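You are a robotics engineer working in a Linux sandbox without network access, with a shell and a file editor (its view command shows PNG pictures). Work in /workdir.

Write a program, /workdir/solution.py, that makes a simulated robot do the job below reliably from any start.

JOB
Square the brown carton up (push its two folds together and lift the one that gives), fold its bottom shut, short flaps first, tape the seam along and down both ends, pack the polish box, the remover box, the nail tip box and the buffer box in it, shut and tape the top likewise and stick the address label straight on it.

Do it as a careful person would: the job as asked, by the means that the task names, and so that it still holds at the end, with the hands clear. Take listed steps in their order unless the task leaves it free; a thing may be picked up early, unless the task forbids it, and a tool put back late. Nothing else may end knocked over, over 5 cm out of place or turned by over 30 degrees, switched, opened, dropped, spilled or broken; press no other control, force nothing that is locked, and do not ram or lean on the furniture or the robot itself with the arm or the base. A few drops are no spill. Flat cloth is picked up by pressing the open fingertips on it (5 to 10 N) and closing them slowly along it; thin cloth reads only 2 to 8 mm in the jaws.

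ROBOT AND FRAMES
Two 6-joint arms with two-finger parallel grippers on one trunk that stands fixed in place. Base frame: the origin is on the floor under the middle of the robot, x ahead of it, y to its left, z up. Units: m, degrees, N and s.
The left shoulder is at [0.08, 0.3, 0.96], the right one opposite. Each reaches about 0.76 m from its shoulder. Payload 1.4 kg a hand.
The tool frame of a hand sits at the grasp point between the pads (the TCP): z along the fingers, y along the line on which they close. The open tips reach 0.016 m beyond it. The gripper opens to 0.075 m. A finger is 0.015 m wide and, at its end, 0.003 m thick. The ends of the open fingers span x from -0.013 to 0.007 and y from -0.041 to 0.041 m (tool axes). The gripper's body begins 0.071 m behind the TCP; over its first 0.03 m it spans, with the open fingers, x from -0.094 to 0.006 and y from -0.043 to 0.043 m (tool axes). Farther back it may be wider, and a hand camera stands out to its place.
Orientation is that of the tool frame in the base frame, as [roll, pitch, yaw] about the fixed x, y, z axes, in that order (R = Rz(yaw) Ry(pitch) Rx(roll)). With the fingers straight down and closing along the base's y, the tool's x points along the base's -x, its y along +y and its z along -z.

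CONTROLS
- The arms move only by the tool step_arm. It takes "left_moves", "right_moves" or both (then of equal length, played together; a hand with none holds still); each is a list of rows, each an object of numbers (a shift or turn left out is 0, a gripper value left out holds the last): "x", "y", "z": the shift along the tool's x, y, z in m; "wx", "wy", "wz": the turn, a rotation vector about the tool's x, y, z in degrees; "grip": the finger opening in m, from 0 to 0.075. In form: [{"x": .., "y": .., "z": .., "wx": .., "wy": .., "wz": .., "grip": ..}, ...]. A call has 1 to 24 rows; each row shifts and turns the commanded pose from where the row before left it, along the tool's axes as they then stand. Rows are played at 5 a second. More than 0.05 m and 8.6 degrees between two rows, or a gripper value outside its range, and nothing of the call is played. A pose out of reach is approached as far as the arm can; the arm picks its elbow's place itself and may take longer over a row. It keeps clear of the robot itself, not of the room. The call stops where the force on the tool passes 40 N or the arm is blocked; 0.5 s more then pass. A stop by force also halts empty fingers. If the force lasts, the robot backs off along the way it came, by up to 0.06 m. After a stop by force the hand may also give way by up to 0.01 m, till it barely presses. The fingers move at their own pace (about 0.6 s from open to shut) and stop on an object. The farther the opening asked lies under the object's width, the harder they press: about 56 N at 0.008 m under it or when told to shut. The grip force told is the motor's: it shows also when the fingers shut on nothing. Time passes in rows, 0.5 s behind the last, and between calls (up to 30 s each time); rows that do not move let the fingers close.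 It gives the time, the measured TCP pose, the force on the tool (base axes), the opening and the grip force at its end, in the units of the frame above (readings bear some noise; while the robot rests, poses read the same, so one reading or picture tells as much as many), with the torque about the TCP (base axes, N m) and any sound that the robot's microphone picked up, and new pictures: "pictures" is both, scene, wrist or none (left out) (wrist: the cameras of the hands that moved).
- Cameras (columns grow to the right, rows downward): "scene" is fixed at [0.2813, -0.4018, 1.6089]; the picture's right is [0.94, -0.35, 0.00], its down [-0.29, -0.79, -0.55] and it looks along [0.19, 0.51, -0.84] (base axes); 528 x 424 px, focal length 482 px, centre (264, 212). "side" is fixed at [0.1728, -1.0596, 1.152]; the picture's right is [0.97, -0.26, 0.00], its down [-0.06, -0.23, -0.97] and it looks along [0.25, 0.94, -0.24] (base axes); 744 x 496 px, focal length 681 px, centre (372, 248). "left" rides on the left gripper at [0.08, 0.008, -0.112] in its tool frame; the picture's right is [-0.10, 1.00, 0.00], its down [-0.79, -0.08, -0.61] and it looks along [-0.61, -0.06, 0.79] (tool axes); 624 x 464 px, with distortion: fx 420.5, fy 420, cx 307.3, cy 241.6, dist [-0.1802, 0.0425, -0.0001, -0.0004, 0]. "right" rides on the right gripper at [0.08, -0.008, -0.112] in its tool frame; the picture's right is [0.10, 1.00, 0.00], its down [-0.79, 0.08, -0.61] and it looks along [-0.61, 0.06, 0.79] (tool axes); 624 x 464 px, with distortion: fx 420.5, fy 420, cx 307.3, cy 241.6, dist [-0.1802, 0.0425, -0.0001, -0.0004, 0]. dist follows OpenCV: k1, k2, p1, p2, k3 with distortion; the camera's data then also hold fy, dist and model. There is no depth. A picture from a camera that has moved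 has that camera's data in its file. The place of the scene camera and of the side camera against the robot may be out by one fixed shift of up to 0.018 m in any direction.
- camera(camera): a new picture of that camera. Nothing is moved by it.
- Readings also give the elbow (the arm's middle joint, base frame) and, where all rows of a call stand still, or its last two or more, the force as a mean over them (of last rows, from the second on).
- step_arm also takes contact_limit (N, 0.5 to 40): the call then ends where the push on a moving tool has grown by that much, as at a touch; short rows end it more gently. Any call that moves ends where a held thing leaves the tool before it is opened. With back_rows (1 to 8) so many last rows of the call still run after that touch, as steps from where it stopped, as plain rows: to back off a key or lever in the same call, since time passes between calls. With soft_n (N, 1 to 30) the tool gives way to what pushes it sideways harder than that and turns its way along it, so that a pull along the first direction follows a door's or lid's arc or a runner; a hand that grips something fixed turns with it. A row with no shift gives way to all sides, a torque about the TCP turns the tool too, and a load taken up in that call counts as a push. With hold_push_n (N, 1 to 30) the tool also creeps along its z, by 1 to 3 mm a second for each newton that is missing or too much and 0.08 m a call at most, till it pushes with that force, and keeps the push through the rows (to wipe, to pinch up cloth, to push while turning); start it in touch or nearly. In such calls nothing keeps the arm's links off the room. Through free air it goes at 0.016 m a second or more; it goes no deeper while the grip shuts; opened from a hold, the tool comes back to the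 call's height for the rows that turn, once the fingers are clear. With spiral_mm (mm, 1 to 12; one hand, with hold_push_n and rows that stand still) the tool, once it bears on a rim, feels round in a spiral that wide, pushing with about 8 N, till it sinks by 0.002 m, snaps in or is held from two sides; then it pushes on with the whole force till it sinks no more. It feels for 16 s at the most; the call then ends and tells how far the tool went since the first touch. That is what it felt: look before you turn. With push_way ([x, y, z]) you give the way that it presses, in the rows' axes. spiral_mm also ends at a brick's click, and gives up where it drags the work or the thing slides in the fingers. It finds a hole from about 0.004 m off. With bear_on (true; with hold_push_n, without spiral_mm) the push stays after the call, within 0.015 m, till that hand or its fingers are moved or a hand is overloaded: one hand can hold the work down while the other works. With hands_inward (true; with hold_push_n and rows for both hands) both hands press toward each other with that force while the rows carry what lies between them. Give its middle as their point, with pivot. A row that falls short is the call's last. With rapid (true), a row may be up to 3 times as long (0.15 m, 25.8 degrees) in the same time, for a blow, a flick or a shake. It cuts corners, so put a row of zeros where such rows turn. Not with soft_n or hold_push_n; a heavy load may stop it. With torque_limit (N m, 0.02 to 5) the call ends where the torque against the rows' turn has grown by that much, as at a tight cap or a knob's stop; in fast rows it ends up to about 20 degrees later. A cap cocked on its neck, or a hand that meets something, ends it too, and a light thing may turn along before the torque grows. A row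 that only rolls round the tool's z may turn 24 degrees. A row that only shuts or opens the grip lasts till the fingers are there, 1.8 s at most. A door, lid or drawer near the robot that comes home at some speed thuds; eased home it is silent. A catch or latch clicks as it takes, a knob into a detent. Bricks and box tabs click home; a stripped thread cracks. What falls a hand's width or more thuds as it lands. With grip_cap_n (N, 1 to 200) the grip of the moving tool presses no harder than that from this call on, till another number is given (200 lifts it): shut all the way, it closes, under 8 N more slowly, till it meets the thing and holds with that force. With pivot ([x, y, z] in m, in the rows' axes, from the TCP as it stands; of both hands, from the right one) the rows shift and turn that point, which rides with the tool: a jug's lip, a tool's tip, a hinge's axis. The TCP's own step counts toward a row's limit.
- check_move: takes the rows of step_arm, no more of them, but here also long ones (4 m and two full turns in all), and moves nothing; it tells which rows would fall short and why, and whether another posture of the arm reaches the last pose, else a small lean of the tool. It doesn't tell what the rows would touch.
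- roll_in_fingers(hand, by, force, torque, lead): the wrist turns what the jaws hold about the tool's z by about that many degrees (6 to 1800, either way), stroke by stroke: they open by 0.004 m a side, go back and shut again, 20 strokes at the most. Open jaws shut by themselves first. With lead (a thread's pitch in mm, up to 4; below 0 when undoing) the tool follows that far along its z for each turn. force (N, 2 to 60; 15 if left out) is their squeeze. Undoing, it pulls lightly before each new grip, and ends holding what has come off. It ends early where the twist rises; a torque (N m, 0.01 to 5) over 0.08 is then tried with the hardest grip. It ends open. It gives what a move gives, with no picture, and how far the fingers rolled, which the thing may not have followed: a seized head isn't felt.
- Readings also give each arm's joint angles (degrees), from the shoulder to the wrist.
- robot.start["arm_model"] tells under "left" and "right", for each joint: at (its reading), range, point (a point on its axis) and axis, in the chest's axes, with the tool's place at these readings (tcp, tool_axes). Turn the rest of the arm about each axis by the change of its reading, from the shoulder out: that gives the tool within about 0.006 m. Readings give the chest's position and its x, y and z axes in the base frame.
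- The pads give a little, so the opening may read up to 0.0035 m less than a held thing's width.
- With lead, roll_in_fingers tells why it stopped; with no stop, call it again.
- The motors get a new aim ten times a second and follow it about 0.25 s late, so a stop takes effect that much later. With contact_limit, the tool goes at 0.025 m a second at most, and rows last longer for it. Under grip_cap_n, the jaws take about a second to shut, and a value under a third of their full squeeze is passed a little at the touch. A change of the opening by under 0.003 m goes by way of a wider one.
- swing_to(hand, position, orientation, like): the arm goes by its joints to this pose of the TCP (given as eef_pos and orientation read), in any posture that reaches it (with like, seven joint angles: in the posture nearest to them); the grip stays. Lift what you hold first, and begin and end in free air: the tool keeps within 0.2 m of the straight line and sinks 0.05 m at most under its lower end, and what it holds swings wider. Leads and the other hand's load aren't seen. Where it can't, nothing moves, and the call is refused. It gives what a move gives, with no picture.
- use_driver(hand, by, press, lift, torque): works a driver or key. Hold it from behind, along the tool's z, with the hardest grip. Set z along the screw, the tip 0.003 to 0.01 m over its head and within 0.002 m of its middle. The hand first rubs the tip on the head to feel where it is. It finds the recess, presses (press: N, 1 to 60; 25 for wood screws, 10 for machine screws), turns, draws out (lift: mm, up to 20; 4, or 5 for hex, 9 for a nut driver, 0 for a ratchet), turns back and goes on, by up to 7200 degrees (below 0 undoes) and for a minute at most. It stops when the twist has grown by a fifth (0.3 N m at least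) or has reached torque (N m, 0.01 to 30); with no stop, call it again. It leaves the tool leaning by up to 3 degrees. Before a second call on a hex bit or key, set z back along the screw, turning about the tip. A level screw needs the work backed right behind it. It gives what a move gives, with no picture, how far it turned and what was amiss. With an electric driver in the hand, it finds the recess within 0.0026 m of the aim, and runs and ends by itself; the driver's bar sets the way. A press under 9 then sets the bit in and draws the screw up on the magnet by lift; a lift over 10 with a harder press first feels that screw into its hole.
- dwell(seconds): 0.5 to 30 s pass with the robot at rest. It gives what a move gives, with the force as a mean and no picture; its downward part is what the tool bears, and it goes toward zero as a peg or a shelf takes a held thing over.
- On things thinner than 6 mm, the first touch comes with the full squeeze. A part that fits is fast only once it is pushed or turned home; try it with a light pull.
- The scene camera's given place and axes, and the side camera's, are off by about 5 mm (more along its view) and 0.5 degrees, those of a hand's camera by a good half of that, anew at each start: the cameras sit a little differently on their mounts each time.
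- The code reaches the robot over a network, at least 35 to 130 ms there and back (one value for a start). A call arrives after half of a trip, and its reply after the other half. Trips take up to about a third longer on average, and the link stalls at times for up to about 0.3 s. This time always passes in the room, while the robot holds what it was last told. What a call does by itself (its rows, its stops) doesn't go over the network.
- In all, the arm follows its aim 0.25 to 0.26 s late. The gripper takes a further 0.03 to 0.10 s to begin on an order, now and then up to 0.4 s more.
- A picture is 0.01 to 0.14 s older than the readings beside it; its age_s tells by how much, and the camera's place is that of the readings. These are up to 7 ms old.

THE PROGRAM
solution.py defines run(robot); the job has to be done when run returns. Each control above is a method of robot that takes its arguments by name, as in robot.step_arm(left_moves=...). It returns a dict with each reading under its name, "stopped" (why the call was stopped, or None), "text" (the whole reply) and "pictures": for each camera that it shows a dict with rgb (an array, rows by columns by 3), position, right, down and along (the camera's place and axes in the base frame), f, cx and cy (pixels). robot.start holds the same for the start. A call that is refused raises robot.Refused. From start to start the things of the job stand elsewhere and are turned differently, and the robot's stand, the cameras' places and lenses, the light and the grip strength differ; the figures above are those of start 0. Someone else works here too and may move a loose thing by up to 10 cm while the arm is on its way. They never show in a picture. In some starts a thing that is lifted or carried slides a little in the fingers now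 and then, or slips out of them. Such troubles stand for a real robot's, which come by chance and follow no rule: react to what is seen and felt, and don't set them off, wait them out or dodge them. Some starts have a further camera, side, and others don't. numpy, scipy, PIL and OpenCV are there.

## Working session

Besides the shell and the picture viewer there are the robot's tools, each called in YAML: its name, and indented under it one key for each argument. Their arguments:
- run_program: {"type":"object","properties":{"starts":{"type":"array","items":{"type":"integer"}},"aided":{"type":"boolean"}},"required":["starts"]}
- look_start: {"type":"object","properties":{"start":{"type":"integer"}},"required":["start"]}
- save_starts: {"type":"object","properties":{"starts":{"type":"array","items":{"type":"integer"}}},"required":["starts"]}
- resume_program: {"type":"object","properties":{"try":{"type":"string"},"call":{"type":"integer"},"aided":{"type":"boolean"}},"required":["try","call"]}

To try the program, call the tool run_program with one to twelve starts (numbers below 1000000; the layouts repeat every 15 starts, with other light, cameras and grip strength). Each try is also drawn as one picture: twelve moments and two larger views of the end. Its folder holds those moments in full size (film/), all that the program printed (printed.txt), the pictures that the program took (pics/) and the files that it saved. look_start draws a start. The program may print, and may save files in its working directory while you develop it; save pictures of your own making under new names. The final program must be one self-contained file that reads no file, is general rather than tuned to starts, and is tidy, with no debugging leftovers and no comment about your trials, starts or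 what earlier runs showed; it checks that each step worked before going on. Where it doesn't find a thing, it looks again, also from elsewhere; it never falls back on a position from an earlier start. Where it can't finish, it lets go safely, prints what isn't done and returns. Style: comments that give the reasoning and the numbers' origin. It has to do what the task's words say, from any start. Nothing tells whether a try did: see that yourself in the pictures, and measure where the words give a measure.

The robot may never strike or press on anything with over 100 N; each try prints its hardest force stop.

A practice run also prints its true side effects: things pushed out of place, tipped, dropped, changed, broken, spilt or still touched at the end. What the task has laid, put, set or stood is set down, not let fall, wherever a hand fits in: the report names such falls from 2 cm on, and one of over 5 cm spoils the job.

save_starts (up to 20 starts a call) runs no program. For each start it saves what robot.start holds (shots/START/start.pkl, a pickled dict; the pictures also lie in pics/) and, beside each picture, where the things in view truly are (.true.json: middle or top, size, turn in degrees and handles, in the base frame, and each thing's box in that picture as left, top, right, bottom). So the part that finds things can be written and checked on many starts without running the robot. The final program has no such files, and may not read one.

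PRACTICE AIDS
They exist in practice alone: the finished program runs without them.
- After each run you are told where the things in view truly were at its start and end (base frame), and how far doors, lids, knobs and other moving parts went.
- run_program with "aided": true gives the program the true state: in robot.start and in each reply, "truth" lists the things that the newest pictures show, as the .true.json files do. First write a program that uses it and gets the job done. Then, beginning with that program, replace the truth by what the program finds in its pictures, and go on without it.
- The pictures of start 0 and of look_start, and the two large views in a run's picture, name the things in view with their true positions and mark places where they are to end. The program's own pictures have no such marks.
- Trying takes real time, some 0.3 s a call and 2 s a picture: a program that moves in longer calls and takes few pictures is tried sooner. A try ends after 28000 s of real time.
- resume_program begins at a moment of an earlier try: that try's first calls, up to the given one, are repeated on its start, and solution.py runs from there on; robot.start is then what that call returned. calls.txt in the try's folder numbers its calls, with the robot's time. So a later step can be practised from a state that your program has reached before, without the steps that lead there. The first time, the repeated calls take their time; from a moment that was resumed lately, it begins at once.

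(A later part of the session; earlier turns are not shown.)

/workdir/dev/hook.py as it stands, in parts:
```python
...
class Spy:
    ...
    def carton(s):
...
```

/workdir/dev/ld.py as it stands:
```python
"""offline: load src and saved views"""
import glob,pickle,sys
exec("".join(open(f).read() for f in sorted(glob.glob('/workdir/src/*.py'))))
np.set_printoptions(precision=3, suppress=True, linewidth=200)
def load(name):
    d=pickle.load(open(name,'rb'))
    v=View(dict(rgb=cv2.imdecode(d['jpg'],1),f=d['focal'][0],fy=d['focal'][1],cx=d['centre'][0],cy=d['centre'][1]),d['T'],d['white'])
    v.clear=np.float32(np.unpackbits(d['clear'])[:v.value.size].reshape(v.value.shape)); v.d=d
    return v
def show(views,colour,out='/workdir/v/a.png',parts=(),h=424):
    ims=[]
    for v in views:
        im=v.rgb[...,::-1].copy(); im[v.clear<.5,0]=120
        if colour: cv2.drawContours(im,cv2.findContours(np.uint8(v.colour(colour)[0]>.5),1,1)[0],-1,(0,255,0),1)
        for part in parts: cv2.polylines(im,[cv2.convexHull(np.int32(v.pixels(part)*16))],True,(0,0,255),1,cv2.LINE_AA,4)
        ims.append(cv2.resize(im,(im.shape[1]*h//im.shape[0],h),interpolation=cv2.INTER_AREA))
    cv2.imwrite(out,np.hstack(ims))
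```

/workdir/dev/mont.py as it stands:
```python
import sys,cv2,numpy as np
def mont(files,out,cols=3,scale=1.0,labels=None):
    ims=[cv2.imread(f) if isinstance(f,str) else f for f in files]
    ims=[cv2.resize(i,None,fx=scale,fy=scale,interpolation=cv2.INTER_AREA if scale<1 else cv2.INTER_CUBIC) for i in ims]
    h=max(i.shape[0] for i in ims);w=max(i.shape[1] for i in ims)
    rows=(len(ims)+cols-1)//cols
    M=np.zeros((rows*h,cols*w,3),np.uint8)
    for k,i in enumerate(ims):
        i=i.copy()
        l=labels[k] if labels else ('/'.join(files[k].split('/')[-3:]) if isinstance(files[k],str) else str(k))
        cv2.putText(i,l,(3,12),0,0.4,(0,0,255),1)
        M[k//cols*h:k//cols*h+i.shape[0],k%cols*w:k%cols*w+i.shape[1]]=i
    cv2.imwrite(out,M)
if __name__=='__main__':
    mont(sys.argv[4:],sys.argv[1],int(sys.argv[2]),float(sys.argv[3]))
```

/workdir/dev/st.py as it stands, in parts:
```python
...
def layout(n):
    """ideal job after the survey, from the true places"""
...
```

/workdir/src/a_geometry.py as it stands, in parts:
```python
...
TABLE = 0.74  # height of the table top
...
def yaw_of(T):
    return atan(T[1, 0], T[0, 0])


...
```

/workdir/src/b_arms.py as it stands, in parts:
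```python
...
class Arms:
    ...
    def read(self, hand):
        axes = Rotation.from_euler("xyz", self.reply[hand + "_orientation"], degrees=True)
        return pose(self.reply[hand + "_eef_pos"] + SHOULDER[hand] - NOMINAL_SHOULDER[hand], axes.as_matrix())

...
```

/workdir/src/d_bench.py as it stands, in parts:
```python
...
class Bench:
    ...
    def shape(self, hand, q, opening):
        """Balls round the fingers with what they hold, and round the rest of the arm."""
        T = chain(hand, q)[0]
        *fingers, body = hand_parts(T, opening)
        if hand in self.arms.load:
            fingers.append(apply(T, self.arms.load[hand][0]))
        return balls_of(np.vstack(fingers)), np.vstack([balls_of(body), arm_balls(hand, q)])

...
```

```bash
cd /workdir; cat src/a_geometry.py; cat /tmp/d1.py /tmp/d2.py; cat dev/st.py
```

```text
import math
import re

import cv2
import numpy as np
from scipy.optimize import least_squares, minimize
from scipy.spatial.transform import Rotation

# ---------------------------------------------------------------------------------------------
# Geometry. Lengths are in m, angles in degrees, forces in N; a pose is a 4 x 4 matrix.
# ---------------------------------------------------------------------------------------------

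X, Y, UP = np.eye(3)
TABLE = 0.74  # height of the table top


def vec(*values):
    return np.array(values, float)


def unit(v):
    return np.asarray(v, float) / np.linalg.norm(v)


def sin(angle):
    return math.sin(math.radians(angle))


def cos(angle):
    return math.cos(math.radians(angle))


def atan(y, x):
    return math.degrees(math.atan2(y, x))


def wrap(angle, period=360.0):
    return (angle + period / 2) % period - period / 2


def turn(axis, angle):
    """Rotation matrix about a unit axis."""
    x, y, z = axis
    cross = np.array([[0, -z, y], [z, 0, -x], [-y, x, 0]])
    return np.eye(3) + sin(angle) * cross + (1 - cos(angle)) * cross @ cross


def pose(place=(0, 0, 0), axes=None):
    T = np.eye(4)
    T[:3, 3] = place
    if axes is not None:
        T[:3, :3] = axes
    return T


def level(x, y, yaw, z=TABLE):
    """Pose of something that stands level at height z."""
    return pose((x, y, z), turn(UP, yaw))


def yaw_of(T):
    return atan(T[1, 0], T[0, 0])


def inv(T):
    return pose(-T[:3, :3].T @ T[:3, 3], T[:3, :3].T)


def apply(T, points):
    return np.asarray(points, float) @ T[:3, :3].T + T[:3, 3]


def shifted(T, shift):
    return pose(T[:3, 3] + shift, T[:3, :3])


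def twist(A, B):
    """Rotation vector that takes pose A to pose B, in A's axes."""
    return Rotation.from_matrix(A[:3, :3].T @ B[:3, :3]).as_rotvec(degrees=True)


def spin(rotation_vector):
    return Rotation.from_rotvec(rotation_vector, degrees=True).as_matrix()


def distance(A, B):
    return float(np.linalg.norm(A[:3, 3] - B[:3, 3]))


def blend(A, B, share):
    return pose(A[:3, 3] + share * (B[:3, 3] - A[:3, 3]), A[:3, :3] @ spin(share * twist(A, B)))


def cuboid(x0, x1, y0, y1, z0, z1):
    """The eight corners of a block; corners 4, 2 and 1 lie along its edges from corner 0."""
    return np.array([(x, y, z) for x in (x0, x1) for y in (y0, y1) for z in (z0, z1)], float)


def drum(x, y, radius, z0, z1):
    """Points round both rims of an upright cylinder."""
    return np.array([(x + radius * cos(a), y + radius * sin(a), z)
                     for a in range(0, 360, 20) for z in (z0, z1)])


def balls_of(points, radius=0.0):
    return np.column_stack([points, np.full(len(points), radius)])


class Blocks:
    """A set of cuboids that balls (x, y, z, radius) can be measured against all at once."""

    def __init__(self, cuboids):
        corners = np.array(cuboids)
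        edges = corners[:, (4, 2, 1)] - corners[:, :1]
        self.middle = corners.mean(axis=1, keepdims=True)
        self.half = np.linalg.norm(edges, axis=2)[:, None] / 2
        self.axes = edges.transpose(0, 2, 1) / (2 * self.half)

    def gap(self, balls):
        out = np.abs((balls[:, :3] - self.middle) @ self.axes) - self.half
        return float((np.linalg.norm(np.maximum(out, 0), axis=2)
                      + np.minimum(out.max(axis=2), 0) - balls[:, 3]).min())


def apart(A, B):
    """Least gap between two sets of balls."""
    a, b = A[:, :3], B[:, :3]
    squared = (a * a).sum(axis=1)[:, None] + (b * b).sum(axis=1) - 2 * a @ b.T
    return float((np.sqrt(np.abs(squared)) - A[:, 3:] - B[:, 3]).min())


def search(cost, *ranges):
    """The cheapest parameters within ranges of (preferred, low, high).

    Straying from the preferred values costs a little. It goes downhill from them, and where that
    ends dear, from the best of some random points and once more from the best end.
    """
    wish, low, high = np.array(ranges, float).T
    span = np.maximum(high - low, 1e-9)
    if cost(*wish) < 0.01:
        return wish

    def price(x):
        return cost(*np.clip(wish + x * span, low, high)) + 0.5 * x @ x

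    samples = (np.random.default_rng(0).uniform(low, high, (25 * len(wish), len(wish))) - wish) / span
    simplex = 0.2 * np.eye(len(wish) + 1, len(wish), -1)
    best = None
    for x in (0 * wish, *sorted(samples, key=price)[:3], None):
        x = best.x if x is None else x
        found = minimize(price, x, method="Nelder-Mead", options={
            "initial_simplex": x - np.copysign(simplex, x), "maxfev": 45 * len(wish), "xatol": 0.02, "fatol": 0.01})
        best = found if best is None or found.fun < best.fun else best
        if best.fun < 0.6:
            break
    return np.clip(wish + best.x * span, low, high)


# ---------------------------------------------------------------------------------------------
# The arms. Link lengths and joint ranges are those of robot.start["arm_model"].
# ---------------------------------------------------------------------------------------------

SIDE = {"left": 1.0, "right": -1.0}
NOMINAL_SHOULDER = {hand: vec(0.06, 0.3 * s, 0.96) for hand, s in SIDE.items()}  # on the first joint's axis
SHOULDER = dict(NOMINAL_SHOULDER)  # as calibrated
UPPER_ARM, FOREARM, WRIST_LINK, FOREARM_KINK = 0.264, 0.2523, 0.074, 13.75
FULL_STRETCH = 0.4996  # shoulder to wrist with the elbow at 43 degrees
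WRIST = vec(-0.044, 0.0, -0.1662)  # where the last two axes meet, in the tool frame
TIP = vec(0.0, 0.0, 0.016)  # the middle of the fingers' ends
APEX = vec(0.007, 0.0, 0.016)  # their corner on the camera's side
HEEL = vec(-0.008, 0.0, 0.016)  # their other corner
# The joints are kept just short of their stops, and the elbow 0.017 short of straight:
# any nearer, its friction reads as a large force, and it may snap over.
LOWEST, HIGHEST = vec(-146, -86, 43, -86.5, 3.5, -116), vec(171, 116, 173, 86.5, 176.5, 116)
STIFFNESS = vec(330, 330, 330, 14.3, 14.3, 11.5)  # N m per radian that a joint lags its aim
PARKED = vec(-10, -10, 85, 70, 90, 0)  # joints that put the hand high up beside the work

# Cross-sections of a finger from tip to carriage: tool z, tool x of its sloping edge, thickness.
# Its other edge is straight, at tool x = 0.007.
FINGER = ((0.016, -0.008, 0.003), (-0.018, -0.036, 0.007), (-0.04, -0.057, 0.015),
          (-0.065, -0.094, 0.021), (-0.082, -0.094, 0.021))
FINGER_POINTS = np.array([(x, y, z) for z, edge, thick in FINGER
                          for x in (0.007, edge / 2, edge) for y in (0, thick)])
GRIPPER_BODY = cuboid(-0.094, 0.006, -0.043, 0.043, -0.101, -0.068)
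# Balls round the gripper's motor, the camera's stalk and the camera.
HAND_BALLS = np.array([(-0.044, 0, -0.115, 0.034), (-0.044, 0, -0.14, 0.033), (-0.044, 0, -0.166, 0.035),
                       (0.01, 0, -0.13, 0.007), (0.035, 0, -0.129, 0.007), (0.06, 0, -0.127, 0.007),
                       (0.093, 0, -0.125, 0.018)])
# The robot's own platform and the pole behind it.
STAND = [cuboid(-0.2, 0.167, -0.48, 0.48, 0.81, 0.872), cuboid(-0.1, 0.0, -0.05, 0.05, 0.8, 2.0)]


def hand_axes(heading, dip, roll=0.0):
    """Tool axes with the fingers along a heading, dip below level; unrolled, the camera is below."""
    return turn(UP, heading) @ turn(Y, 90 + dip) @ turn(UP, roll)


def tip_pose(place, axes, point=TIP):
    """Tool pose that puts a point of the tool, by default the fingertips, at a place."""
    return pose(np.asarray(place, float) - axes @ point, axes)


def joints_for(hand, T):
    """Joint angles for a tool pose. Beyond reach the elbow angle goes on falling, 1 degree a mm."""
    s = SIDE[hand]
    wrist = apply(T, WRIST) - SHOULDER[hand]
    azimuth = atan(wrist[1], wrist[0])
    x, _, z = T[:3, :3].T @ turn(UP, azimuth)  # the tool's axes in the arm's upright plane
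    dip, side = atan(-z[2], z[0]), atan(z[1], math.hypot(z[0], z[2]))
    out = math.hypot(wrist[0], wrist[1]) - 0.02 - WRIST_LINK * cos(dip)
    up = wrist[2] + WRIST_LINK * sin(dip)
    stretch = math.hypot(out, up)
    reached = min(max(stretch, 0.03), FULL_STRETCH)
    bend = math.degrees(math.acos((reached ** 2 - UPPER_ARM ** 2 - FOREARM ** 2) / (2 * UPPER_ARM * FOREARM)))
    shoulder = atan(out, up) - atan(FOREARM * sin(bend), UPPER_ARM + FOREARM * cos(bend))
    elbow = bend + FOREARM_KINK
    roll = atan(x[1] / max(cos(side), 1e-6), -sin(dip) * x[0] - cos(dip) * x[2])
    return vec(-s * azimuth, shoulder, elbow - 1000 * max(0.0, stretch - reached),
               wrap(dip + 90 - shoulder - elbow), 90 + s * side, -s * roll)


def chain(hand, q):
    """The tool pose for joint angles, with a point on each joint's axis and its direction."""
    s = SIDE[hand]
    T, points, axes = pose(SHOULDER[hand]), [], []
    for shift, axis, angle in (((0, 0, 0), -s * UP, q[0]), ((0.02, 0, 0), Y, q[1]),
                               ((0, 0, UPPER_ARM), Y, q[2] - FOREARM_KINK),
                               ((0, 0, FOREARM), Y, q[3] + FOREARM_KINK),
                               ((0, 0, WRIST_LINK), -s * X, q[4] - 90), ((0, 0, 0), -s * UP, q[5])):
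        T = T @ pose(shift, turn(axis, angle))
        points.append(T[:3, 3])
        axes.append(T[:3, :3] @ axis)
    return T @ pose(-WRIST), np.array(points), np.array(axes)


def misplacement(hand, offset):
    """Readings with these joint offsets are still right about the tool's place in the usual posture.

    So the whole arm stands this far from where they have it.
    """
    usual = vec(0, 25, 80, 75, 90, 0)
    return (chain(hand, usual)[0] - chain(hand, usual + offset)[0])[:3, 3]


def posture(hand, T):
    """The joint angles within range that come nearest to a pose: to its place first, then to its axes."""
    for _ in range(4):
        q = np.clip(joints_for(hand, T), LOWEST, HIGHEST)
        if np.all((LOWEST < q) & (q < HIGHEST)):
            break
        T = pose(T[:3, 3], chain(hand, q)[0][:3, :3])
    return q


def give(hand, q, force, point):
    """Degrees by which each soft joint lags its aim while a point of the tool exerts a force."""
    T, points, axes = chain(hand, q)
    return np.degrees((axes * np.cross(apply(T, point) - points, force)).sum(axis=1) / STIFFNESS)


def hand_parts(T, opening):
    """The two fingers and the gripper's body, each as points whose hull it is."""
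    fingers = [(FINGER_POINTS + Y * opening / 2) * (1, s, 1) for s in (1, -1)]
    return [apply(T, part) for part in fingers + [GRIPPER_BODY]]


def arm_balls(hand, q):
    """Balls round all that lies behind the gripper's body, up to the shoulder."""
    T, p, axes = chain(hand, q)
    wrist_motor = p[4] - 0.06 * np.cross(axes[3], (p[4] - p[3]) / WRIST_LINK)
    kink = p[3] + turn(axes[2], FOREARM_KINK) @ (p[2] - p[3])
    links = [a + share * (b - a) for a, b in ((p[1], p[2]), (kink, p[3])) for share in (0.2, 0.4, 0.6, 0.8)]
    return np.vstack([np.column_stack([apply(T, HAND_BALLS[:, :3]), HAND_BALLS[:, 3]]),
                      balls_of([wrist_motor, p[3]], 0.041), balls_of(links, 0.036), balls_of([p[2]], 0.05)])
job.arms.at0=job.arms.at
def tape(job):
    job.bear_gun(gun_hold(-60)); del job.things['gun']; self=job; tilts=job.plan_tilts(); blocks,carton=job.blocks(),Blocks(job.carton.parts())
    for s in range(4):
        for e in range(2):
            st=[job.rolling(STRETCHES[s][e],tilts[s,e],off=o) for o in (0,.02)]; c=job.strain(st,blocks,carton)
            if c>LIM: OUT.append(('',c,'  roll %d%d %.1f %s'%(s,e,c,explain(job,st[1],0,job.carton))))
    job.steady([self.rolling(STRETCHES[s][e], tilts[s, e]) for s,e in ((1,0),(1,1),(0,0))]); del job.arms.load['right']; job.things['gun']=G; job.park(*SIDE)
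G=job.things['gun']
job.shut_flaps(); tape(job); OUT.append(("",0,"B")); job.tip_over(9); OUT.append(("",0,"C")); job.tip_over(9); OUT.append(('',0,'  -- top')); job.move_to_pack()
for b in BOXES: del job.things[b]
job.shut_flaps(); tape(job)
job.make_room(); wall,later,how,_=job.plan_opening(0.);  job.carton=lying(later,80); OUT.append(('',0,'  at %s'%np.round(job.carton.values[:3],2))); job.tip_over(9)
"""offline: job from a saved state, with an ideal robot"""
exec(open('/workdir/dev/ld.py').read())
import zlib,base64,time
class Fake:
    def __init__(s,job): s.job=job; s.rows=0
    def step_arm(s,**k):
        a=s.job.arms; r=dict(a.reply,stopped=None,text="")
        for h in SIDE:
            if h+'_moves' in k:
                T=a.aim[h]; r[h+'_eef_pos']=T[:3,3]-SHOULDER[h]+NOMINAL_SHOULDER[h]; r[h+'_orientation']=Rotation.from_matrix(T[:3,:3]).as_euler('xyz',degrees=True)
                for row in k[h+'_moves']:
                    if 'grip' in row: r[h+'_gripper_width']=max(row['grip'],.0027)
        return r
def state(f):
    d,n,truth,w=pickle.loads(zlib.decompress(base64.b64decode(open(f).read().split('\n')[1])))
    job=Job.__new__(Job); job.__dict__.update(d); fake=Fake(job)
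    for k,cls in (("arms",Arms),("eyes",Eyes)): o=cls.__new__(cls); o.__dict__.update(d[k]); o.robot=fake; setattr(job,k,o)
    job.eyes.arms=job.arms; job.carton=Carton(*d["carton"][0],lying=d["carton"][1]); job.truth=truth; SHOULDER.update(d.get('shoulder',NOMINAL_SHOULDER))
    return job
def explain(job,stance,opening=0.0,carton=None):
    out=[];shapes=[]
    for hand,T in stance.items():
        q=joints_for(hand,T); fingers,arm=job.shape(hand,np.clip(q,LOWEST,HIGHEST),opening); shapes.append(np.vstack([fingers,arm]))
        room=np.minimum(q-LOWEST,HIGHEST-q); t=['%s q%d=%.0f'%(hand[0],i,q[i]) for i in range(6) if room[i]<10]
        for name,parts in list(job.things.items())+[('table',[cuboid(0,2,-2,2,0,TABLE)])]+([('carton',carton.parts())] if carton else []):
            B=Blocks(parts); f,a=B.gap(fingers),B.gap(arm)
            if f<.007 and name not in('table','carton'): t.append('%s fing-%s %.0f'%(hand[0],name,f*1000))
            if a<.014: t.append('%s arm%d-%s %.0f'%(hand[0],np.argmin([B.gap(b[None]) for b in arm]),name,a*1000))
        out+=t
    if len(shapes)==2 and apart(*shapes)<.03: out.append('apart %.0f'%(1000*apart(*shapes)))
    return '; '.join(out)
import json
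def layout(n):
    """ideal job after the survey, from the true places"""
    job=state('/workdir/runs/065_start4/state_survey.txt'); T={}
    for f in glob.glob('/workdir/shots/%d/pics/*.true.json'%n)+glob.glob('/workdir/shots/%d/pics/*.true.json'%(n+15)):
        d=json.load(open(f)); T.update({t['name']:t for t in (d if isinstance(d,list) else d['things'])})
    T.update({'red tape gun':dict(centre=g[:2]+[0],yaw=g[2]) for k,g in json.load(open('/workdir/dev/guns.json')).items() if int(k)==n})
    for h in SIDE: job.arms.offset[h]*=0
    c=T['brown carton']; job.carton=lying(level(*c['centre'][:2],c['yaw']+90),2); job.things={'stand':STAND}; job.places={}
    b=T['green work board']; board=level(*b['centre'][:2],b['yaw']+90); job.things['green board']=[apply(board,GREEN_BOARD)]
    for name,(x,y) in zip(BOXES,((-.125,.055),(-.042,.055),(-.125,-.068),(-.042,-.068))):
        job.places[name]=board@level(x,y,90,.006+BOXES[name][1][2]/2); job.things[name]=[apply(job.places[name],box_shape(name))]
    job.places['label']=board@pose(LABEL_ON_BOARD); job.things['feeder']=[apply(job.places['label'],FEEDER)]
    g=T['red tape gun']; gun=level(*g['centre'][:2],g['yaw'],BOARD+GUN_HALF)@pose((-.094,-.017,0))
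    job.seek=lambda *a:gun; job.find_gun(gun[:3,3],0); del job.seek
    job.edge=job.things["gun board"][0][:,0].mean()-.2
    job.things["leaflet"]=[apply(pose((job.edge+.385,job.carton.spot[1,3],TABLE),turn(Y,15)),cuboid(0,.1,-.28,.22,-.05,.28))]
    return job
import os
def surveyed(n):
    job=state(max(glob.glob('/workdir/runs/*_start%d/state_survey.txt'%n),key=os.path.getmtime)); SHOULDER.update(NOMINAL_SHOULDER)
    for h in SIDE: job.arms.offset[h]*=0
    job.taken_from={}; job.arms.rips=0
    job.things["leaflet"]=[apply(pose((job.edge+.385,job.carton.spot[1,3],TABLE),turn(Y,15)),cuboid(0,.1,-.28,.22,-.05,.28))]
    return job
```

```bash
cd /workdir; cat src/e_square.py
```

```text
# ---------------------------------------------------------------------------------------------
# The job.
# ---------------------------------------------------------------------------------------------

# The tape's line from left to right: the left wall, the two halves of the seam and the right wall.
# Each stretch is rolled toward the carton's edge, where it does no harm if the roller slips over.
STRETCHES = ((END + 0.05, END + 0.005), (-0.005, END - 0.002), (-0.003, 0.003 - END), (-END - 0.054, -END - 0.007))
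# The gun's (preferred, least, most) tilt at their ends: beyond these it touches the carton or the left hand.
TILTS = (((8, -10, 14), (14, -10, 20)), ((30, 10, 55), (35, 10, 55)),
         ((45, 38, 60), (45, 38, 60)), ((56, 48, 70), (56, 48, 70)))
LONG_FLAP = {"left": FAR, "right": NEAR}  # which hand folds which


def lying(wall, angle):
    """The lying carton whose lowest wall has its middle at that pose."""
    return Carton(*apply(wall, (0, -WIDTH / 2 * cos(angle), 0))[:2], yaw_of(wall), angle, lying=True)


def on_folds(wall, angle, how, force=0.0, out=0.0, up=(0.0, 0.0)):
    """Shut fingers with one corner of their tips on the lying carton's folds, between its two layers.

    how is their place along the folds, then both hands' outward leans, then their dips.
    """
    along, leans, dips = how[0], how[1:3], how[3:]
    places = (vec(along, LENGTH / 2 + CARD * sin(angle) + out, CARD),
              vec(along, -LENGTH / 2 - WIDTH * cos(angle) - out, CARD + WIDTH * sin(angle)))
    ways = (vec(0, -max(cos(angle), 0.4), 0), vec(0, max(cos(angle), 0.4), -sin(angle)))
    stance = {}
    for i, (hand, s) in enumerate(SIDE.items()):
        axes = leaning(s * leans[i], dips[i]) @ turn(UP, -8 * s)
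        T = wall @ tip_pose(places[i] + up[i] * UP, axes, APEX - 0.002 * s * Y)
        stance[hand] = pushing(hand, T, force * wall[:3, :3] @ ways[i])
    return stance


def spread_for(carton):
    """The fingers' opening to clamp it with: wide to keep it square, until its shut bottom does that."""
    return 0.075 if carton.values[4:].max() < 60 else 0.03


def clamping(carton, spot, angle, how, force=0.0, out=0.0, up=0.0):
    """Both open hands with their tips on the end walls of a carton that is tipped by an angle over a spot.

    how is the hands' first roll about the line between them, their dips, and how high they hold the lying
    carton as a share of what its walls allow: held high, it keeps their cameras above the things beside it.
    """
    roll, *dips, high = how
    before, after = (state.frame[2, 3] - TABLE for state in (carton, carton.tipped()))
    middle = spot @ pose((before * cos(angle) + after * sin(angle) + up) * UP, turn(Y, angle))
    half = spread_for(carton) / 2
    across, along = high * (WIDTH / 2 * sin(carton.corner) - 0.018 + half * sin(roll)), 0.036 - half * cos(roll)
    above = vec(-along, 0, across) if carton.lying else vec(-across, 0, along)
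    stance = {}
    for (hand, s), dip in zip(SIDE.items(), dips):
        T = middle @ tip_pose(above + s * (END + out) * Y, turn(Y, how[0]) @ hand_axes(-90 * s, dip), HEEL)
        stance[hand] = pushing(hand, T, -s * force * spot[:3, 1], HEEL)
    return stance


def by_short_flaps(carton, dip, up=0.0):
    """Both hands with a short flap between their fingers."""
    return {hand: carton.flap(side) @ tip_pose((CARD / 2, 0, 0.045 + up), hand_axes(-90 * SIDE[hand], dip))
            for hand, side in zip(SIDE, (LEFT, RIGHT))}


def by_long_flap(carton, hand, angle, dip, back=0.0):
    """A hand with the end of its long flap between the fingers, which lie in the flap's plane."""
    T = carton.flap(LONG_FLAP[hand], angle) @ tip_pose((CARD / 2, 0.081, 0.039), hand_axes(-90, dip))
    return {hand: T @ pose(-back * UP)}


def rolling(carton, hold, along, tilt, force=0.0, off=0.0, aside=0.0, ahead=0.0):
    """The right hand with the gun's roller on the tape's line, its handle tilted to the right.

    along counts from the middle of the seam to the left, and on down the end walls.
    """
    rim, s = carton.rim, math.copysign(1, along)
    outward = turn(X, -s * 90 * ramp(abs(along), END - 0.001, END + 0.001)) @ UP
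    place = vec(aside, s * min(abs(along), END), CARD - max(0.0, abs(along) - END)) + ahead * np.cross(outward, X)
    axes = np.column_stack([(0, sin(tilt), -cos(tilt)), (0, cos(tilt), sin(tilt)), X])
    T = rim @ tip_pose(place + (ROLLER_RADIUS + off) * outward, axes, ROLLER) @ hold
    return {"right": pushing("right", T, -force * rim[:3, :3] @ outward, apply(inv(hold), ROLLER))}


def gun_hold(angle):
    """The hand's pose in the gun's frame, with the fingers at an angle to its handle."""
    return pose(GRASP, hand_axes(0, angle))


def label_hold(heading, dip, roll):
    """The hand's pose in the label's frame, with one finger above its free end and one below."""
    return tip_pose((-0.029 - 0.007 * abs(sin(heading)), -0.012 * sin(heading), 0), hand_axes(heading, dip, roll))


def box_hold(name, behind, dip):
    """A hand's pose in a box's frame, with the fingertips 0.015 down its sides."""
    return tip_pose((-behind, 0, BOXES[name][1][2] / 2 - 0.015), hand_axes(0, dip))


def way_in(carton, name):
    """A box's poses from over the flaps down to its place.

    The gripper only fits into the carton crosswise, off the ends, and so near the near wall that its
    camera stays outside. So the boxes make two stacks, the two tall ones below.
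    """
    heights, index = [size[2] for _, size in BOXES.values()], list(BOXES).index(name)
    z = 2 * CARD + 0.001 + heights[index] / 2 + (heights[3 - index] if index > 1 else 0)
    y = 0.037 if index in (0, 3) else -0.037
    over = CARD + HEIGHT + FLAP + heights[index] / 2
    return [carton.spot @ pose(place, turn(Y, tilt)) for place, tilt in (
        ((0, y, over + 0.022), -12), ((0, y, over - 0.01), -6), ((-0.014, y, over - 0.045), 0), ((-0.014, y, z), 0))]


class Job(Bench):

    def approach(self, plan, grip=None):
        """Travel to the stance that plan() gives first; plan anew if the carton was moved meanwhile."""
        for _ in range(4):
            stance, *chosen = plan()
            self.travel(stance, grip)
            before = self.carton
            match = self.fit_carton(self.eyes.views("scene", *(hand for hand in stance if hand not in self.arms.load)))
            close, self.carton = self.carton, before  # it was seen better from farther off
            if match > 0.7 and distance(before.spot, close.spot) < 0.007:
                return chosen
            self.see_carton()
            for hand in SIDE.keys() - stance.keys():
                self.park(hand)
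            if distance(before.spot, self.carton.spot) < 0.004:
                self.travel(stance)
                return chosen
        raise Trouble("the carton does not keep still")

    # ----- squaring up

    def square_up(self):
        """Push the folds together while the right one, which gives, is lifted; then set the creases."""
        arms = self.arms
        for attempt, higher in enumerate((0, 0.001, -0.001, 0.002, 0, 0.003, -0.002)):
            try:
                for _ in range(3):
                    if not self.make_room():
                        break
                self.open_folds(higher, min(6 + 1.5 * attempt, 9))
            except Trouble:
                arms.move({hand: shifted(arms.at(hand), 0.005 * s * Y + 0.05 * UP) for hand, s in SIDE.items()})
            self.see_carton(corner=30)
            if self.carton.corner > 55:
                return
        raise Trouble("the carton does not stay open")

    def lowest_wall(self):
        corner = self.carton.corner if self.carton.corner > 5 else 2.0  # flat, its layers gape by 2 degrees
        return self.carton.spot @ pose((0, WIDTH / 2 * cos(corner), 0)), corner

    def opened_spot(self):
        """Where to slide the carton as it rises: there it can be bent on, and then be turned over."""
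        blocks, (x, y, yaw) = self.blocks(), self.work_spot()

        def cost(*place):
            wall = level(*place)
            return self.crowding(lying(wall, 135)) + self.crowding(lying(wall, 70)) + self.strain(
                [on_folds(wall, 95, (0, 14, 14, 70, 70)), clamping(lying(wall, 90), wall, 0, (-50, 36, 36, 1))], blocks)

        return level(*search(cost, (x + 0.02, x - 0.08, x + 0.08), (y - 0.05, y - 0.18, y + 0.03), (yaw, yaw - 15, yaw + 15)))

    def plan_opening(self, freedom):
        """Where within so many m to begin opening the carton, where to end, how to hold it, and the cost."""
        (start, _), blocks, end = self.lowest_wall(), self.blocks(), self.opened_spot()
        crowded = self.crowding(lying(start, 2))

        def cost(x, y, yaw, *how):
            wall = start @ level(x, y, yaw, 0)
            stances = [on_folds(wall, 2, how, out=0.008), on_folds(end, 95, how)]
            return (self.strain(stances, blocks) + lack(min(apply(T, APEX)[0] for T in stances[0].values()) - self.edge, 0.03)
                    + max(0.0, self.crowding(lying(wall, 2)) - crowded))

        best = search(cost, *[(0, -k * freedom, k * freedom) for k in (1, 0.5, 200)],
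                      (0, -0.03, 0.03), (14, 11, 15), (14, 11, 15), (84, 58, 88), (84, 58, 88))
        return start @ level(*best[:3], 0), end, best[3:], cost(*best)

    def make_room(self):
        """Where things are in the way of opening it, slide the flat carton aside between upright fingers.

        Tells whether it did.
        """
        goal, _, _, cost = self.plan_opening(0.1)
        if self.carton.corner > 5 or self.plan_opening(0.0)[-1] < cost + 0.5:
            return False

        def plan():
            start, blocks = self.lowest_wall()[0], self.blocks("gun board", "green board")
            how = search(lambda *how: self.strain([on_folds(wall, 2, how, out=0.007) for wall in (start, goal)], blocks),
                         (0, -0.035, 0.035), (0, -14, 5), (0, -14, 5), (84, 55, 88), (84, 55, 88))
            return on_folds(start, 2, how, out=0.008, up=(0.09, 0.09)), start, how

        start, how = self.approach(plan, both(0.0))
        low = (-0.002, -0.005)
        self.arms.move(on_folds(start, 2, how, out=0.008, up=(0.015, 0.01)), speed=0.1)
        self.arms.move(on_folds(start, 2, how, out=0.008, up=low), on_folds(start, 2, how, 4, up=low),
                       on_folds(goal, 2, how, 4, up=low), on_folds(goal, 2, how, out=0.006),
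                       on_folds(goal, 2, how, out=0.006, up=(0.03, 0.03)), speed=0.04)
        self.carton = lying(goal, 2)
        self.see_carton()
        return True

    def open_folds(self, higher, effort):
        """The flat walls have a lever of only 3 mm, and only if both pushes act between the two layers.

        So the fingers' heights are measured from where they feel the table.
        """
        arms = self.arms

        def plan():
            wall, end, how, _ = self.plan_opening(0.0)
            return on_folds(wall, self.lowest_wall()[1], how, out=0.008, up=(0.09, 0.09)), wall, end, how

        wall, end, how = self.approach(plan, both(0.0))
        corner, up = self.lowest_wall()[1], vec(0, 0)
        arms.move(on_folds(wall, corner, how, out=0.008, up=(0.015, 0.01)), speed=0.1, rest=1)
        arms.settle(on_folds(wall, corner, how, out=0.008, up=(0.015, 0.01)))
        if corner == 2:
            on_table = 0.0007 - vec(CARD, CARD + WIDTH * sin(2))
            arms.move(on_folds(wall, 2, how, out=0.008, up=on_table - 0.005), speed=0.03, rest=1)
            expected = on_folds(wall, 2, how, out=0.008, up=on_table)
            felt = [(apply(arms.at(hand), APEX) - apply(expected[hand], APEX))[2] for hand in SIDE]
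            up = np.clip(felt - (BOARD - TABLE) * (np.array(felt) > 0.003), -0.004, 0.003) + (0, higher)  # or a board

        def too_wide(angle):
            """By how much the fingers are farther apart than the folds would be at that angle."""
            return (np.linalg.norm(apply(arms.at("left"), APEX) - apply(arms.at("right"), APEX))
                    - math.sqrt(LENGTH ** 2 + WIDTH ** 2 + 2 * LENGTH * WIDTH * cos(max(angle, corner))))

        def rise(*angles):
            """effort is the force that bends the creases with the walls upright; it grows as the lever shrinks."""
            arms.move(*[on_folds(wall, a, how, min(effort / sin(a), 16 + 2 * effort), up=up + (0.008 * ramp(a, 50, 70), 0))
                        for a in np.maximum(angles, corner)], rest=2)
            return too_wide(angles[-1])

        arms.move(*[on_folds(wall, corner, how, out=out, up=up) for out in (0.008, -0.004)],
                  on_folds(wall, corner, how, 7, up=up), speed=0.03, rest=1)
        if too_wide(2) < -0.02 or rise(2, 3, 4, 5, 6, 7, 8) < -0.05:
            raise Trouble("a finger slid over its fold")
        if abs(rise(9, 10, 11, 12, 13.5, 15, 17, 20, 23, 26, 30, 35, 40)) > 0.012:
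            arms.move(on_folds(wall, 6, how, 3, up=up))
            raise Trouble("the fold did not give")
        rise(50, 60, 70)
        wall = end
        effort += np.clip(rise(70, 80, 90) / 0.006 + 0.7, 0, 5)  # the two arms give 0.006 m per N
        rise(97)

        # The creases spring back by some 50 degrees, so they are bent on to their stop at 135.
        # The right finger bears down meanwhile, for the table to hold the carton by friction.
        def over(angle, down, lift=0.0):
            T = on_folds(wall, angle, how, up=up + lift)["right"]
            return {"right": pushing("right", T, wall[:3, :3] @ (0, down / 4, -down))}

        arms.move(over(100, 1.4 * effort), {"left": on_folds(wall, 90, how, out=0.015, up=(0.05, 0))["left"]})
        self.carton = lying(wall, 97)
        self.park("left")
        arms.move(*[over(a, 1.1 * effort) for a in range(107, 136, 7)], over(136, 10), rest=12)
        arms.move(*[over(a, 1) for a in range(135, 89, -9)], over(90, 0, 0.05))
        self.carton = lying(wall, 84)

    # ----- turning over

    def turn_over(self, **unsure):
        """Turn the carton a quarter turn away from the robot, and see that it did turn."""
        for attempt in range(5):
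            old = self.carton
            try:
                self.tip_over(9 + 2 * attempt)
            except Trouble:
                self.back_off()
            here = old.at(self.carton.spot)
            self.carton = here.tipped()
            self.see_carton(or_else=[here], **unsure)
            if self.carton.lying != old.lying:
                return
        raise Trouble("the carton does not turn over")

    def plan_tipping(self, carton):
        """Where to set the carton down after a quarter turn, and how to hold it."""
        blocks, new, (x, y, yaw) = self.blocks(), carton.tipped(), self.work_spot()

        def cost(x, y, yaw, *how):
            spot = level(x, y, yaw)
            later = self.strain([clamping(new, spot, 0, (-45, 35, 35, 0.8))], blocks) if new.lying else 0.0  # it is turned again
            return later + self.crowding(new.at(spot), 0.07) + self.strain(
                [clamping(carton, blend(carton.spot, spot, angle / 90), angle, how, out=out)
                 for angle, out in ((0, 0.025), (0, 0), (50, 0), (90, 0), (90, 0.02))], blocks, None, spread_for(carton))

        best = search(cost, (x + 0.02 * new.lying, x - 0.12, x + 0.08), (y, y - 0.15, y + 0.05), (yaw, yaw - 20, yaw + 20),
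                      (-45, -75, -25), (32, 15, 38), (32, 15, 38), (0.5, -1, 1))
        return level(*best[:3]), best[3:]

    def tip_over(self, squeeze):
        """Lift the carton between all four fingertips, which keeps it square, roll it over and set it down."""
        def plan():
            spot, how = self.plan_tipping(self.carton)
            wide = 0.012 + 0.07 * abs(cos(self.carton.corner))
            return clamping(self.carton, self.carton.spot, 0, how, out=wide + 0.015, up=0.02), spot, how, wide

        spot, how, wide = self.approach(plan, both(spread_for(self.carton)))
        arms, old = self.arms, self.carton
        arms.move(*[clamping(old, old.spot, 0, how, *each) for each in ((0, wide), (0, 0), (squeeze, 0))], speed=0.04, rest=3)
        if abs(np.linalg.norm(apply(arms.at("left"), HEEL) - apply(arms.at("right"), HEEL)) - 2 * END + 0.005) > 0.013:
            raise Trouble("the carton is not between the fingers")
        self.carton = old.tipped().at(spot)
        arms.move(*[clamping(old, blend(old.spot, spot, a / 90), a, how, squeeze, up=0.015) for a in range(0, 91, 5)], speed=0.1)
        arms.move(clamping(old, spot, 90, how, squeeze), speed=0.03, rest=2)
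        arms.move(*[clamping(old, spot, 90, how, out=out) for out in (0, 0.02)], speed=0.04)

    def work_spot(self):
        """Where both hands reach the carton best: near the robot's middle, facing between the arms."""
        x, y = search(lambda x, y: self.crowding(Carton(x, y + 0.03, -10, 90)),
                      (max(self.edge + 0.14, 0.36), self.edge + 0.13, self.edge + 0.26), (0.0, -0.3, 0.0))
        return x, y, sum(atan(y - shoulder[1], x - shoulder[0]) for shoulder in SHOULDER.values()) / 2

    def stand_bottom_up(self):
        self.turn_over(corner=15, flaps=5)

    def stand_upright(self):
        self.turn_over(flaps=5)
        self.turn_over(flaps=8)
```

```bash
cd /workdir; ls runs/072_start2 | head -30 | tr '\n' ' '; echo; ls runs/072_start2/film; cat dev/lg.sh; dev/lg.sh 072_start2 'stick_label' 40 220; grep -n "LABEL\|FEEDER" src/c_vision.py
```

```text
calls.txt film film.png fit001.jpg fit001.pkl fit002.jpg fit002.pkl fit003.jpg fit003.pkl fit004.jpg fit004.pkl fit005.jpg fit005.pkl fit006.jpg fit006.pkl fit007.jpg fit007.pkl fit008.jpg fit008.pkl fit009.jpg fit009.pkl fit010.jpg fit010.pkl fit011.jpg fit011.pkl fit012.jpg fit012.pkl fit013.jpg fit013.pkl fit014.jpg 
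00_0s.png
01_49s.png
02_107s.png
03_165s.png
04_253s.png
05_366s.png
06_487s.png
07_570s.png
08_666s.png
09_735s.png
10_866s.png
11_1027s.png
#!/bin/bash
# lg.sh RUN_startN [from-regex] [max lines] [width] [lines after first TROUBLE]
f=/workdir/runs/$1/log.txt
awk -v p="${2:-.}" '$0 ~ p {s=1} s' $f | grep -v -e 'sighting' -e '^  File' -e '^    ' -e '^[~^ ]*$' -e 'search.*cost 0\.[0-4]' | awk '!/^#[0-9]* t[0-9]* travel/ || /STOP|reach/' | awk -v k=${5:-3} '/^TROUBLE/ && !t {t=NR} !t || NR<=t+k' | sed -E 's/ [bflr][BT]-?[012]\b//g; s/<[a-z_]+:[0-9]+//; s/ w0\b//g; s/ r-?0\b//; s/ t[0-9]+ / /; s/ e\[(-?[0-3] ?){3}\]//g; s/ F\[(-?[0-3] ?){3}\]//g; s/ [0-9.]+s( true|$)/\1/; s/ bB90 fB90 lB90 rB90/ B90/; s/ bT90 fT90 lT90 rT90/ T90/; s/ +/ /g; s/\b0\././g' | head -${3:-60} | cut -c1-${4:-180}
== stick_label (call 470)
#471 follow:821 R[.367 -.351 1.107] w74 
#472 follow:821 L[.498 .235 .922] e[-2 -4 2] w74 
#474 follow:821 L[.483 .173 .92 ] w74 
 fit94 find_label:1081 white m0.95 .558 .194 -87.9 true ([.56, .193, .821], -178.0)
#476 follow:820 L[.585 .207 1.003] e[-3 0 -4] w74 
#477 follow:821 L[.54 .238 1.049] e[4 -24 228] w30 STOP stopped in row 6 (left hand): the arm was blocked (forearm on something outside); the comm 
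TROUBLE follow:821 stopped in row 6 (left hand): the arm was blocked (forearm on something outside); the commanded pose
#478 follow:821 L[.553 .239 1.023] e[18 -22 202] w30 STOP stopped in row 5 (left hand): the arm was blocked; the commanded pose is now the measured 
TROUBLE follow:821 stopped in row 5 (left hand): the arm was blocked; the commanded pose is now the measured one
.03})
229:LABEL = cuboid(-0.045, 0.045, -0.03, 0.03, 0.0, 0.0005)
230:FEEDER = cuboid(-0.021, 0.097, -0.06, 0.06, -0.075, 0.0)
231:LABEL_ON_BOARD = vec(0.068, -0.019, 0.081)
```

```bash
cd /workdir; python3 dev/mont.py v/a.png 2 1 runs/072_start2/film/11_1027s.png runs/072_start2/film/10_866s.png; python3 -c "
from PIL import Image
print(Image.open('/workdir/runs/072_start2/film.png').size, Image.open('/workdir/v/a.png').size)
im=Image.open('/workdir/runs/072_start2/film.png'); w,h=im.size; im.crop((0,int(h*0.55),w,h)).save('/workdir/v/b.png')"
```

```text
(1280, 1000) (1280, 400)
```

View /workdir/v/b.png

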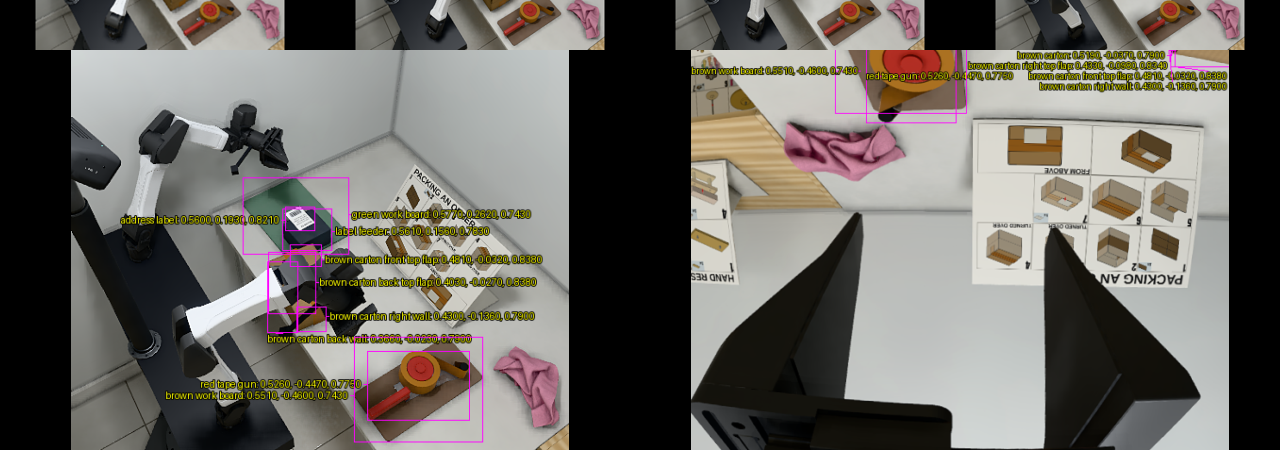

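```bash
cd /workdir; ls shots; python3 - <<'E'
import glob
from PIL import Image, ImageDraw
ims=[]
for n in range(15):
    f=(glob.glob('/workdir/shots/%d/pics/*scene.png'%n)+glob.glob('/workdir/shots/%d/pics/*scene.png'%(n+15)))[0]
    im=Image.open(f).convert('RGB'); im=im.resize((400,int(400*im.size[1]/im.size[0]))); ImageDraw.Draw(im).text((5,5),str(n),fill='yellow'); ims.append(im)
W=Image.new('RGB',(2000,960))
for i,im in enumerate(ims): W.paste(im,(400*(i%5),320*(i//5)))
W.save('/workdir/v/a.png')
E
```

```text
0
1
10
11
12
13
14
15
16
17
18
19
2
3
4
5
6
7
8
9
```

View /workdir/v/a.png

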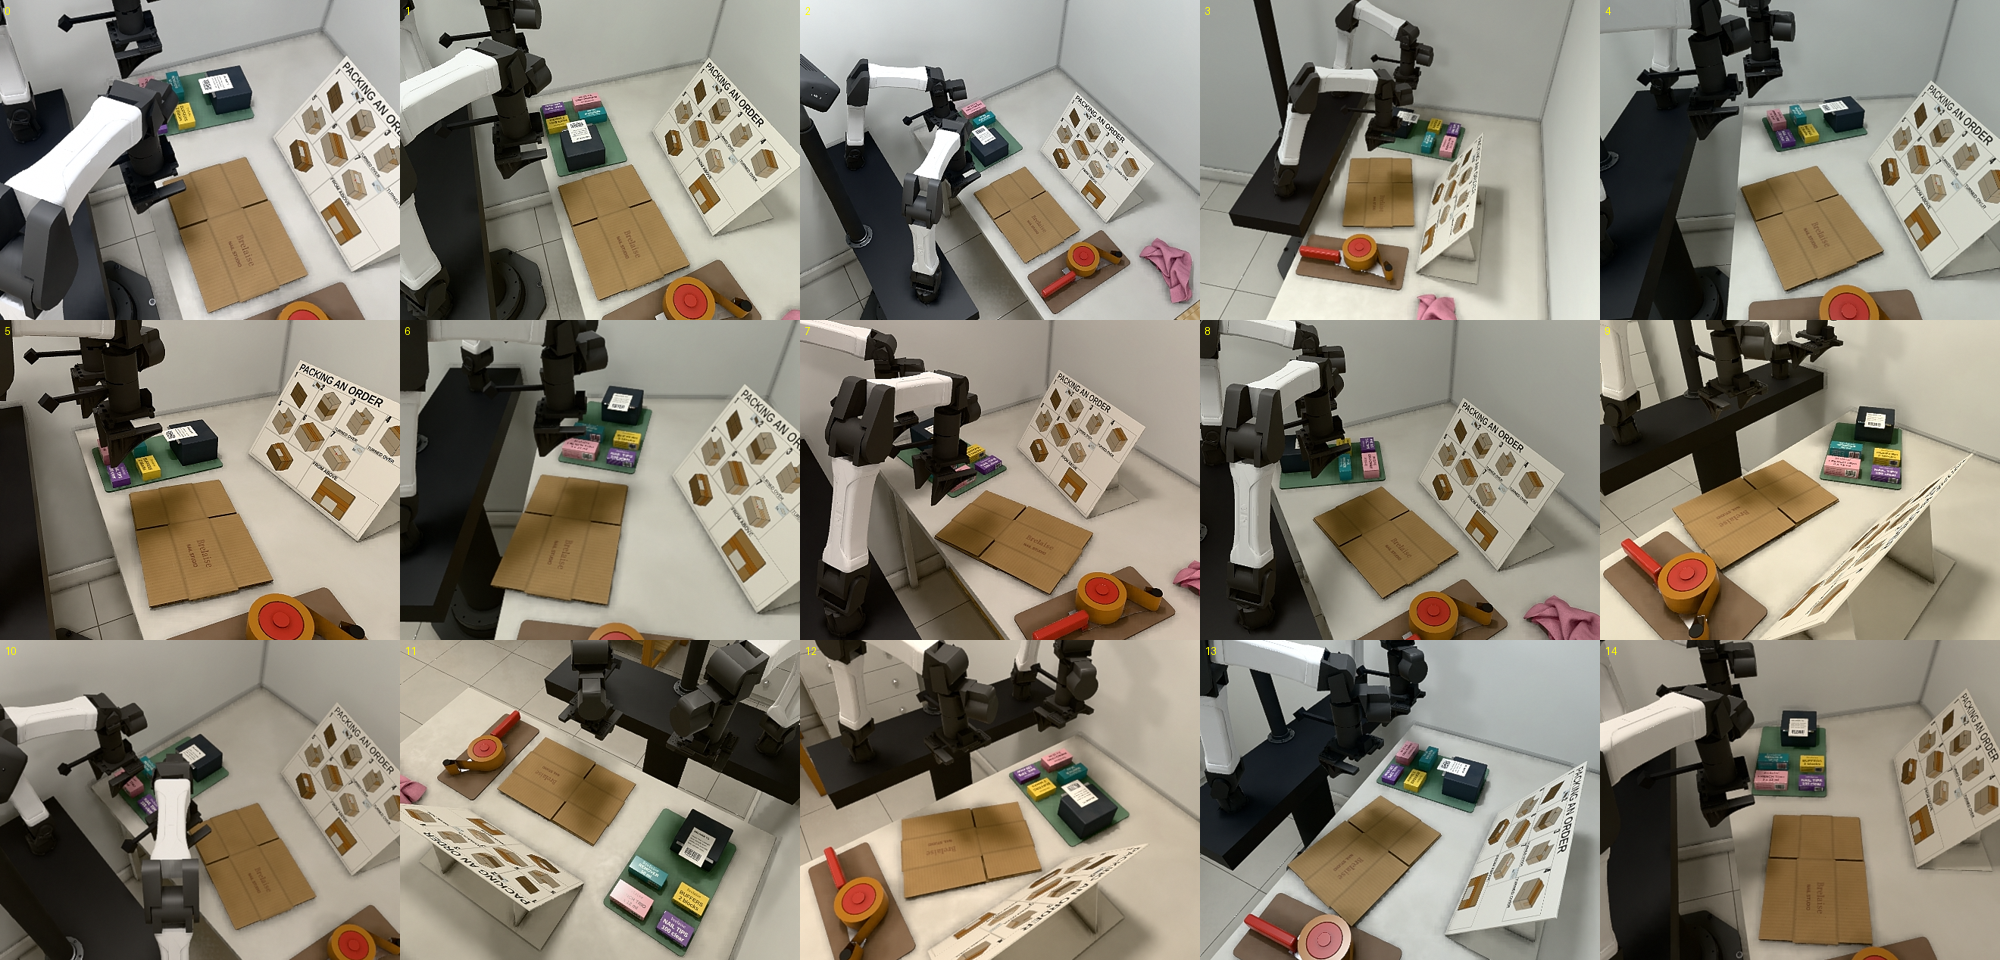

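```bash
cd /workdir; cat > /tmp/w.py <<'E'
exec(open('/workdir/dev/st.py').read())
from PIL import Image
pts={0:(320,28),1:(290,28),2:(257,67),3:(312,105),4:(335,60),5:(295,45),6:(370,48),7:(230,25),8:(272,65),9:(280,75),10:(263,47),11:(375,195),12:(310,92),13:(200,65),14:(345,43)}
for n,(u,v) in pts.items():
    st=pickle.load(open('/workdir/shots/%d/start.pkl'%n,'rb')); p=st['pictures']['scene']; k=p['rgb'].shape[1]/400
    d=np.array(p['along'])+(u*k-p['cx'])/p['f']*np.array(p['right'])+(v*k-p['cy'])/p['f']*np.array(p['down']); o=np.array(p['position']); w=o+d*(TABLE-o[2])/d[2]
    j=layout(n); b=j.things['green board'][0]; g=j.things['gun board'][0]
    print(n,'wall',np.round(w[:2],3),'edge %.3f'%j.edge,'wall-edge x %.3f'%(w[0]-j.edge),' wall-carton %.3f'%(w[1]-j.carton.spot[1,3]),' wall-board mid %.3f'%(w[1]-b[:,1].mean()),' wall-board max %.3f'%(w[1]-b[:,1].max()),' wall-gunboard %.3f'%(w[1]-g[:,1].mean()), 'label',np.round(j.places['label'][:2,3],3),round(yaw_of(j.places['label'])))
E
python3 /tmp/w.py
```

```text
Traceback (most recent call last):
  File "/tmp/w.py", line 7, in <module>
    j=layout(n); b=j.things['green board'][0]; g=j.things['gun board'][0]
  File "<string>", line 45, in layout
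KeyError: 'red tape gun'
```

```bash
cd /workdir; sed -i 's/j=layout(n)/j=surveyed(n)/' /tmp/w.py; python3 /tmp/w.py
```

```text
0 wall [1.099 0.526] edge 0.287 wall-edge x 0.812  wall-carton 0.591  wall-board mid 0.158  wall-board max 0.029  wall-gunboard 0.889 label [0.585 0.342] -5
1 wall [1.201 0.712] edge 0.354 wall-edge x 0.847  wall-carton 0.891  wall-board mid 0.510  wall-board max 0.334  wall-gunboard 1.169 label [0.476 0.13 ] -92
2 wall [1.131 0.461] edge 0.345 wall-edge x 0.786  wall-carton 0.626  wall-board mid 0.192  wall-board max 0.017  wall-gunboard 0.923 label [0.557 0.194] -87
3 wall [0.817 0.563] edge 0.125 wall-edge x 0.692  wall-carton 0.689  wall-board mid 0.327  wall-board max 0.200  wall-gunboard 1.016 label [0.213 0.289] 122
4 wall [1.286 0.914] edge 0.301 wall-edge x 0.985  wall-carton 1.059  wall-board mid 0.608  wall-board max 0.460  wall-gunboard 1.361 label [0.62  0.296] 12
5 wall [1.335 0.707] edge 0.282 wall-edge x 1.053  wall-carton 0.855  wall-board mid 0.516  wall-board max 0.401  wall-gunboard 1.169 label [0.552 0.169] 0
6 wall [1.142 0.686] edge 0.245 wall-edge x 0.897  wall-carton 0.867  wall-board mid 0.472  wall-board max 0.277  wall-gunboard 1.195 label [0.499 0.271] 79
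7 wall [1.449 0.991] edge 0.331 wall-edge x 1.118  wall-carton 1.180  wall-board mid 0.759  wall-board max 0.573  wall-gunboard 1.489 label [0.564 0.303] 99
8 wall [1.175 0.617] edge 0.178 wall-edge x 0.997  wall-carton 0.718  wall-board mid 0.323  wall-board max 0.159  wall-gunboard 1.053 label [0.347 0.326] 162
9 wall [0.28  0.667] edge 0.303 wall-edge x -0.023  wall-carton 0.840  wall-board mid 0.440  wall-board max 0.236  wall-gunboard 1.118 label [0.481 0.298] 118
10 wall [1.104 0.47 ] edge 0.291 wall-edge x 0.812  wall-carton 0.520  wall-board mid 0.116  wall-board max -0.000  wall-gunboard 0.891 label [0.586 0.332] 0
11 wall [0.22 0.44] edge 0.242 wall-edge x -0.022  wall-carton 0.611  wall-board mid 0.205  wall-board max 0.081  wall-gunboard 0.910 label [0.435 0.253] 177
12 wall [0.292 0.559] edge 0.229 wall-edge x 0.063  wall-carton 0.730  wall-board mid 0.370  wall-board max 0.244  wall-gunboard 1.044 label [0.517 0.162] -4
13 wall [0.127 0.542] edge 0.247 wall-edge x -0.120  wall-carton 0.739  wall-board mid 0.370  wall-board max 0.247  wall-gunboard 1.021 label [0.517 0.151] 1
14 wall [1.288 0.654] edge 0.303 wall-edge x 0.985  wall-carton 0.740  wall-board mid 0.313  wall-board max 0.117  wall-gunboard 1.036 label [0.579 0.369] 132
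```

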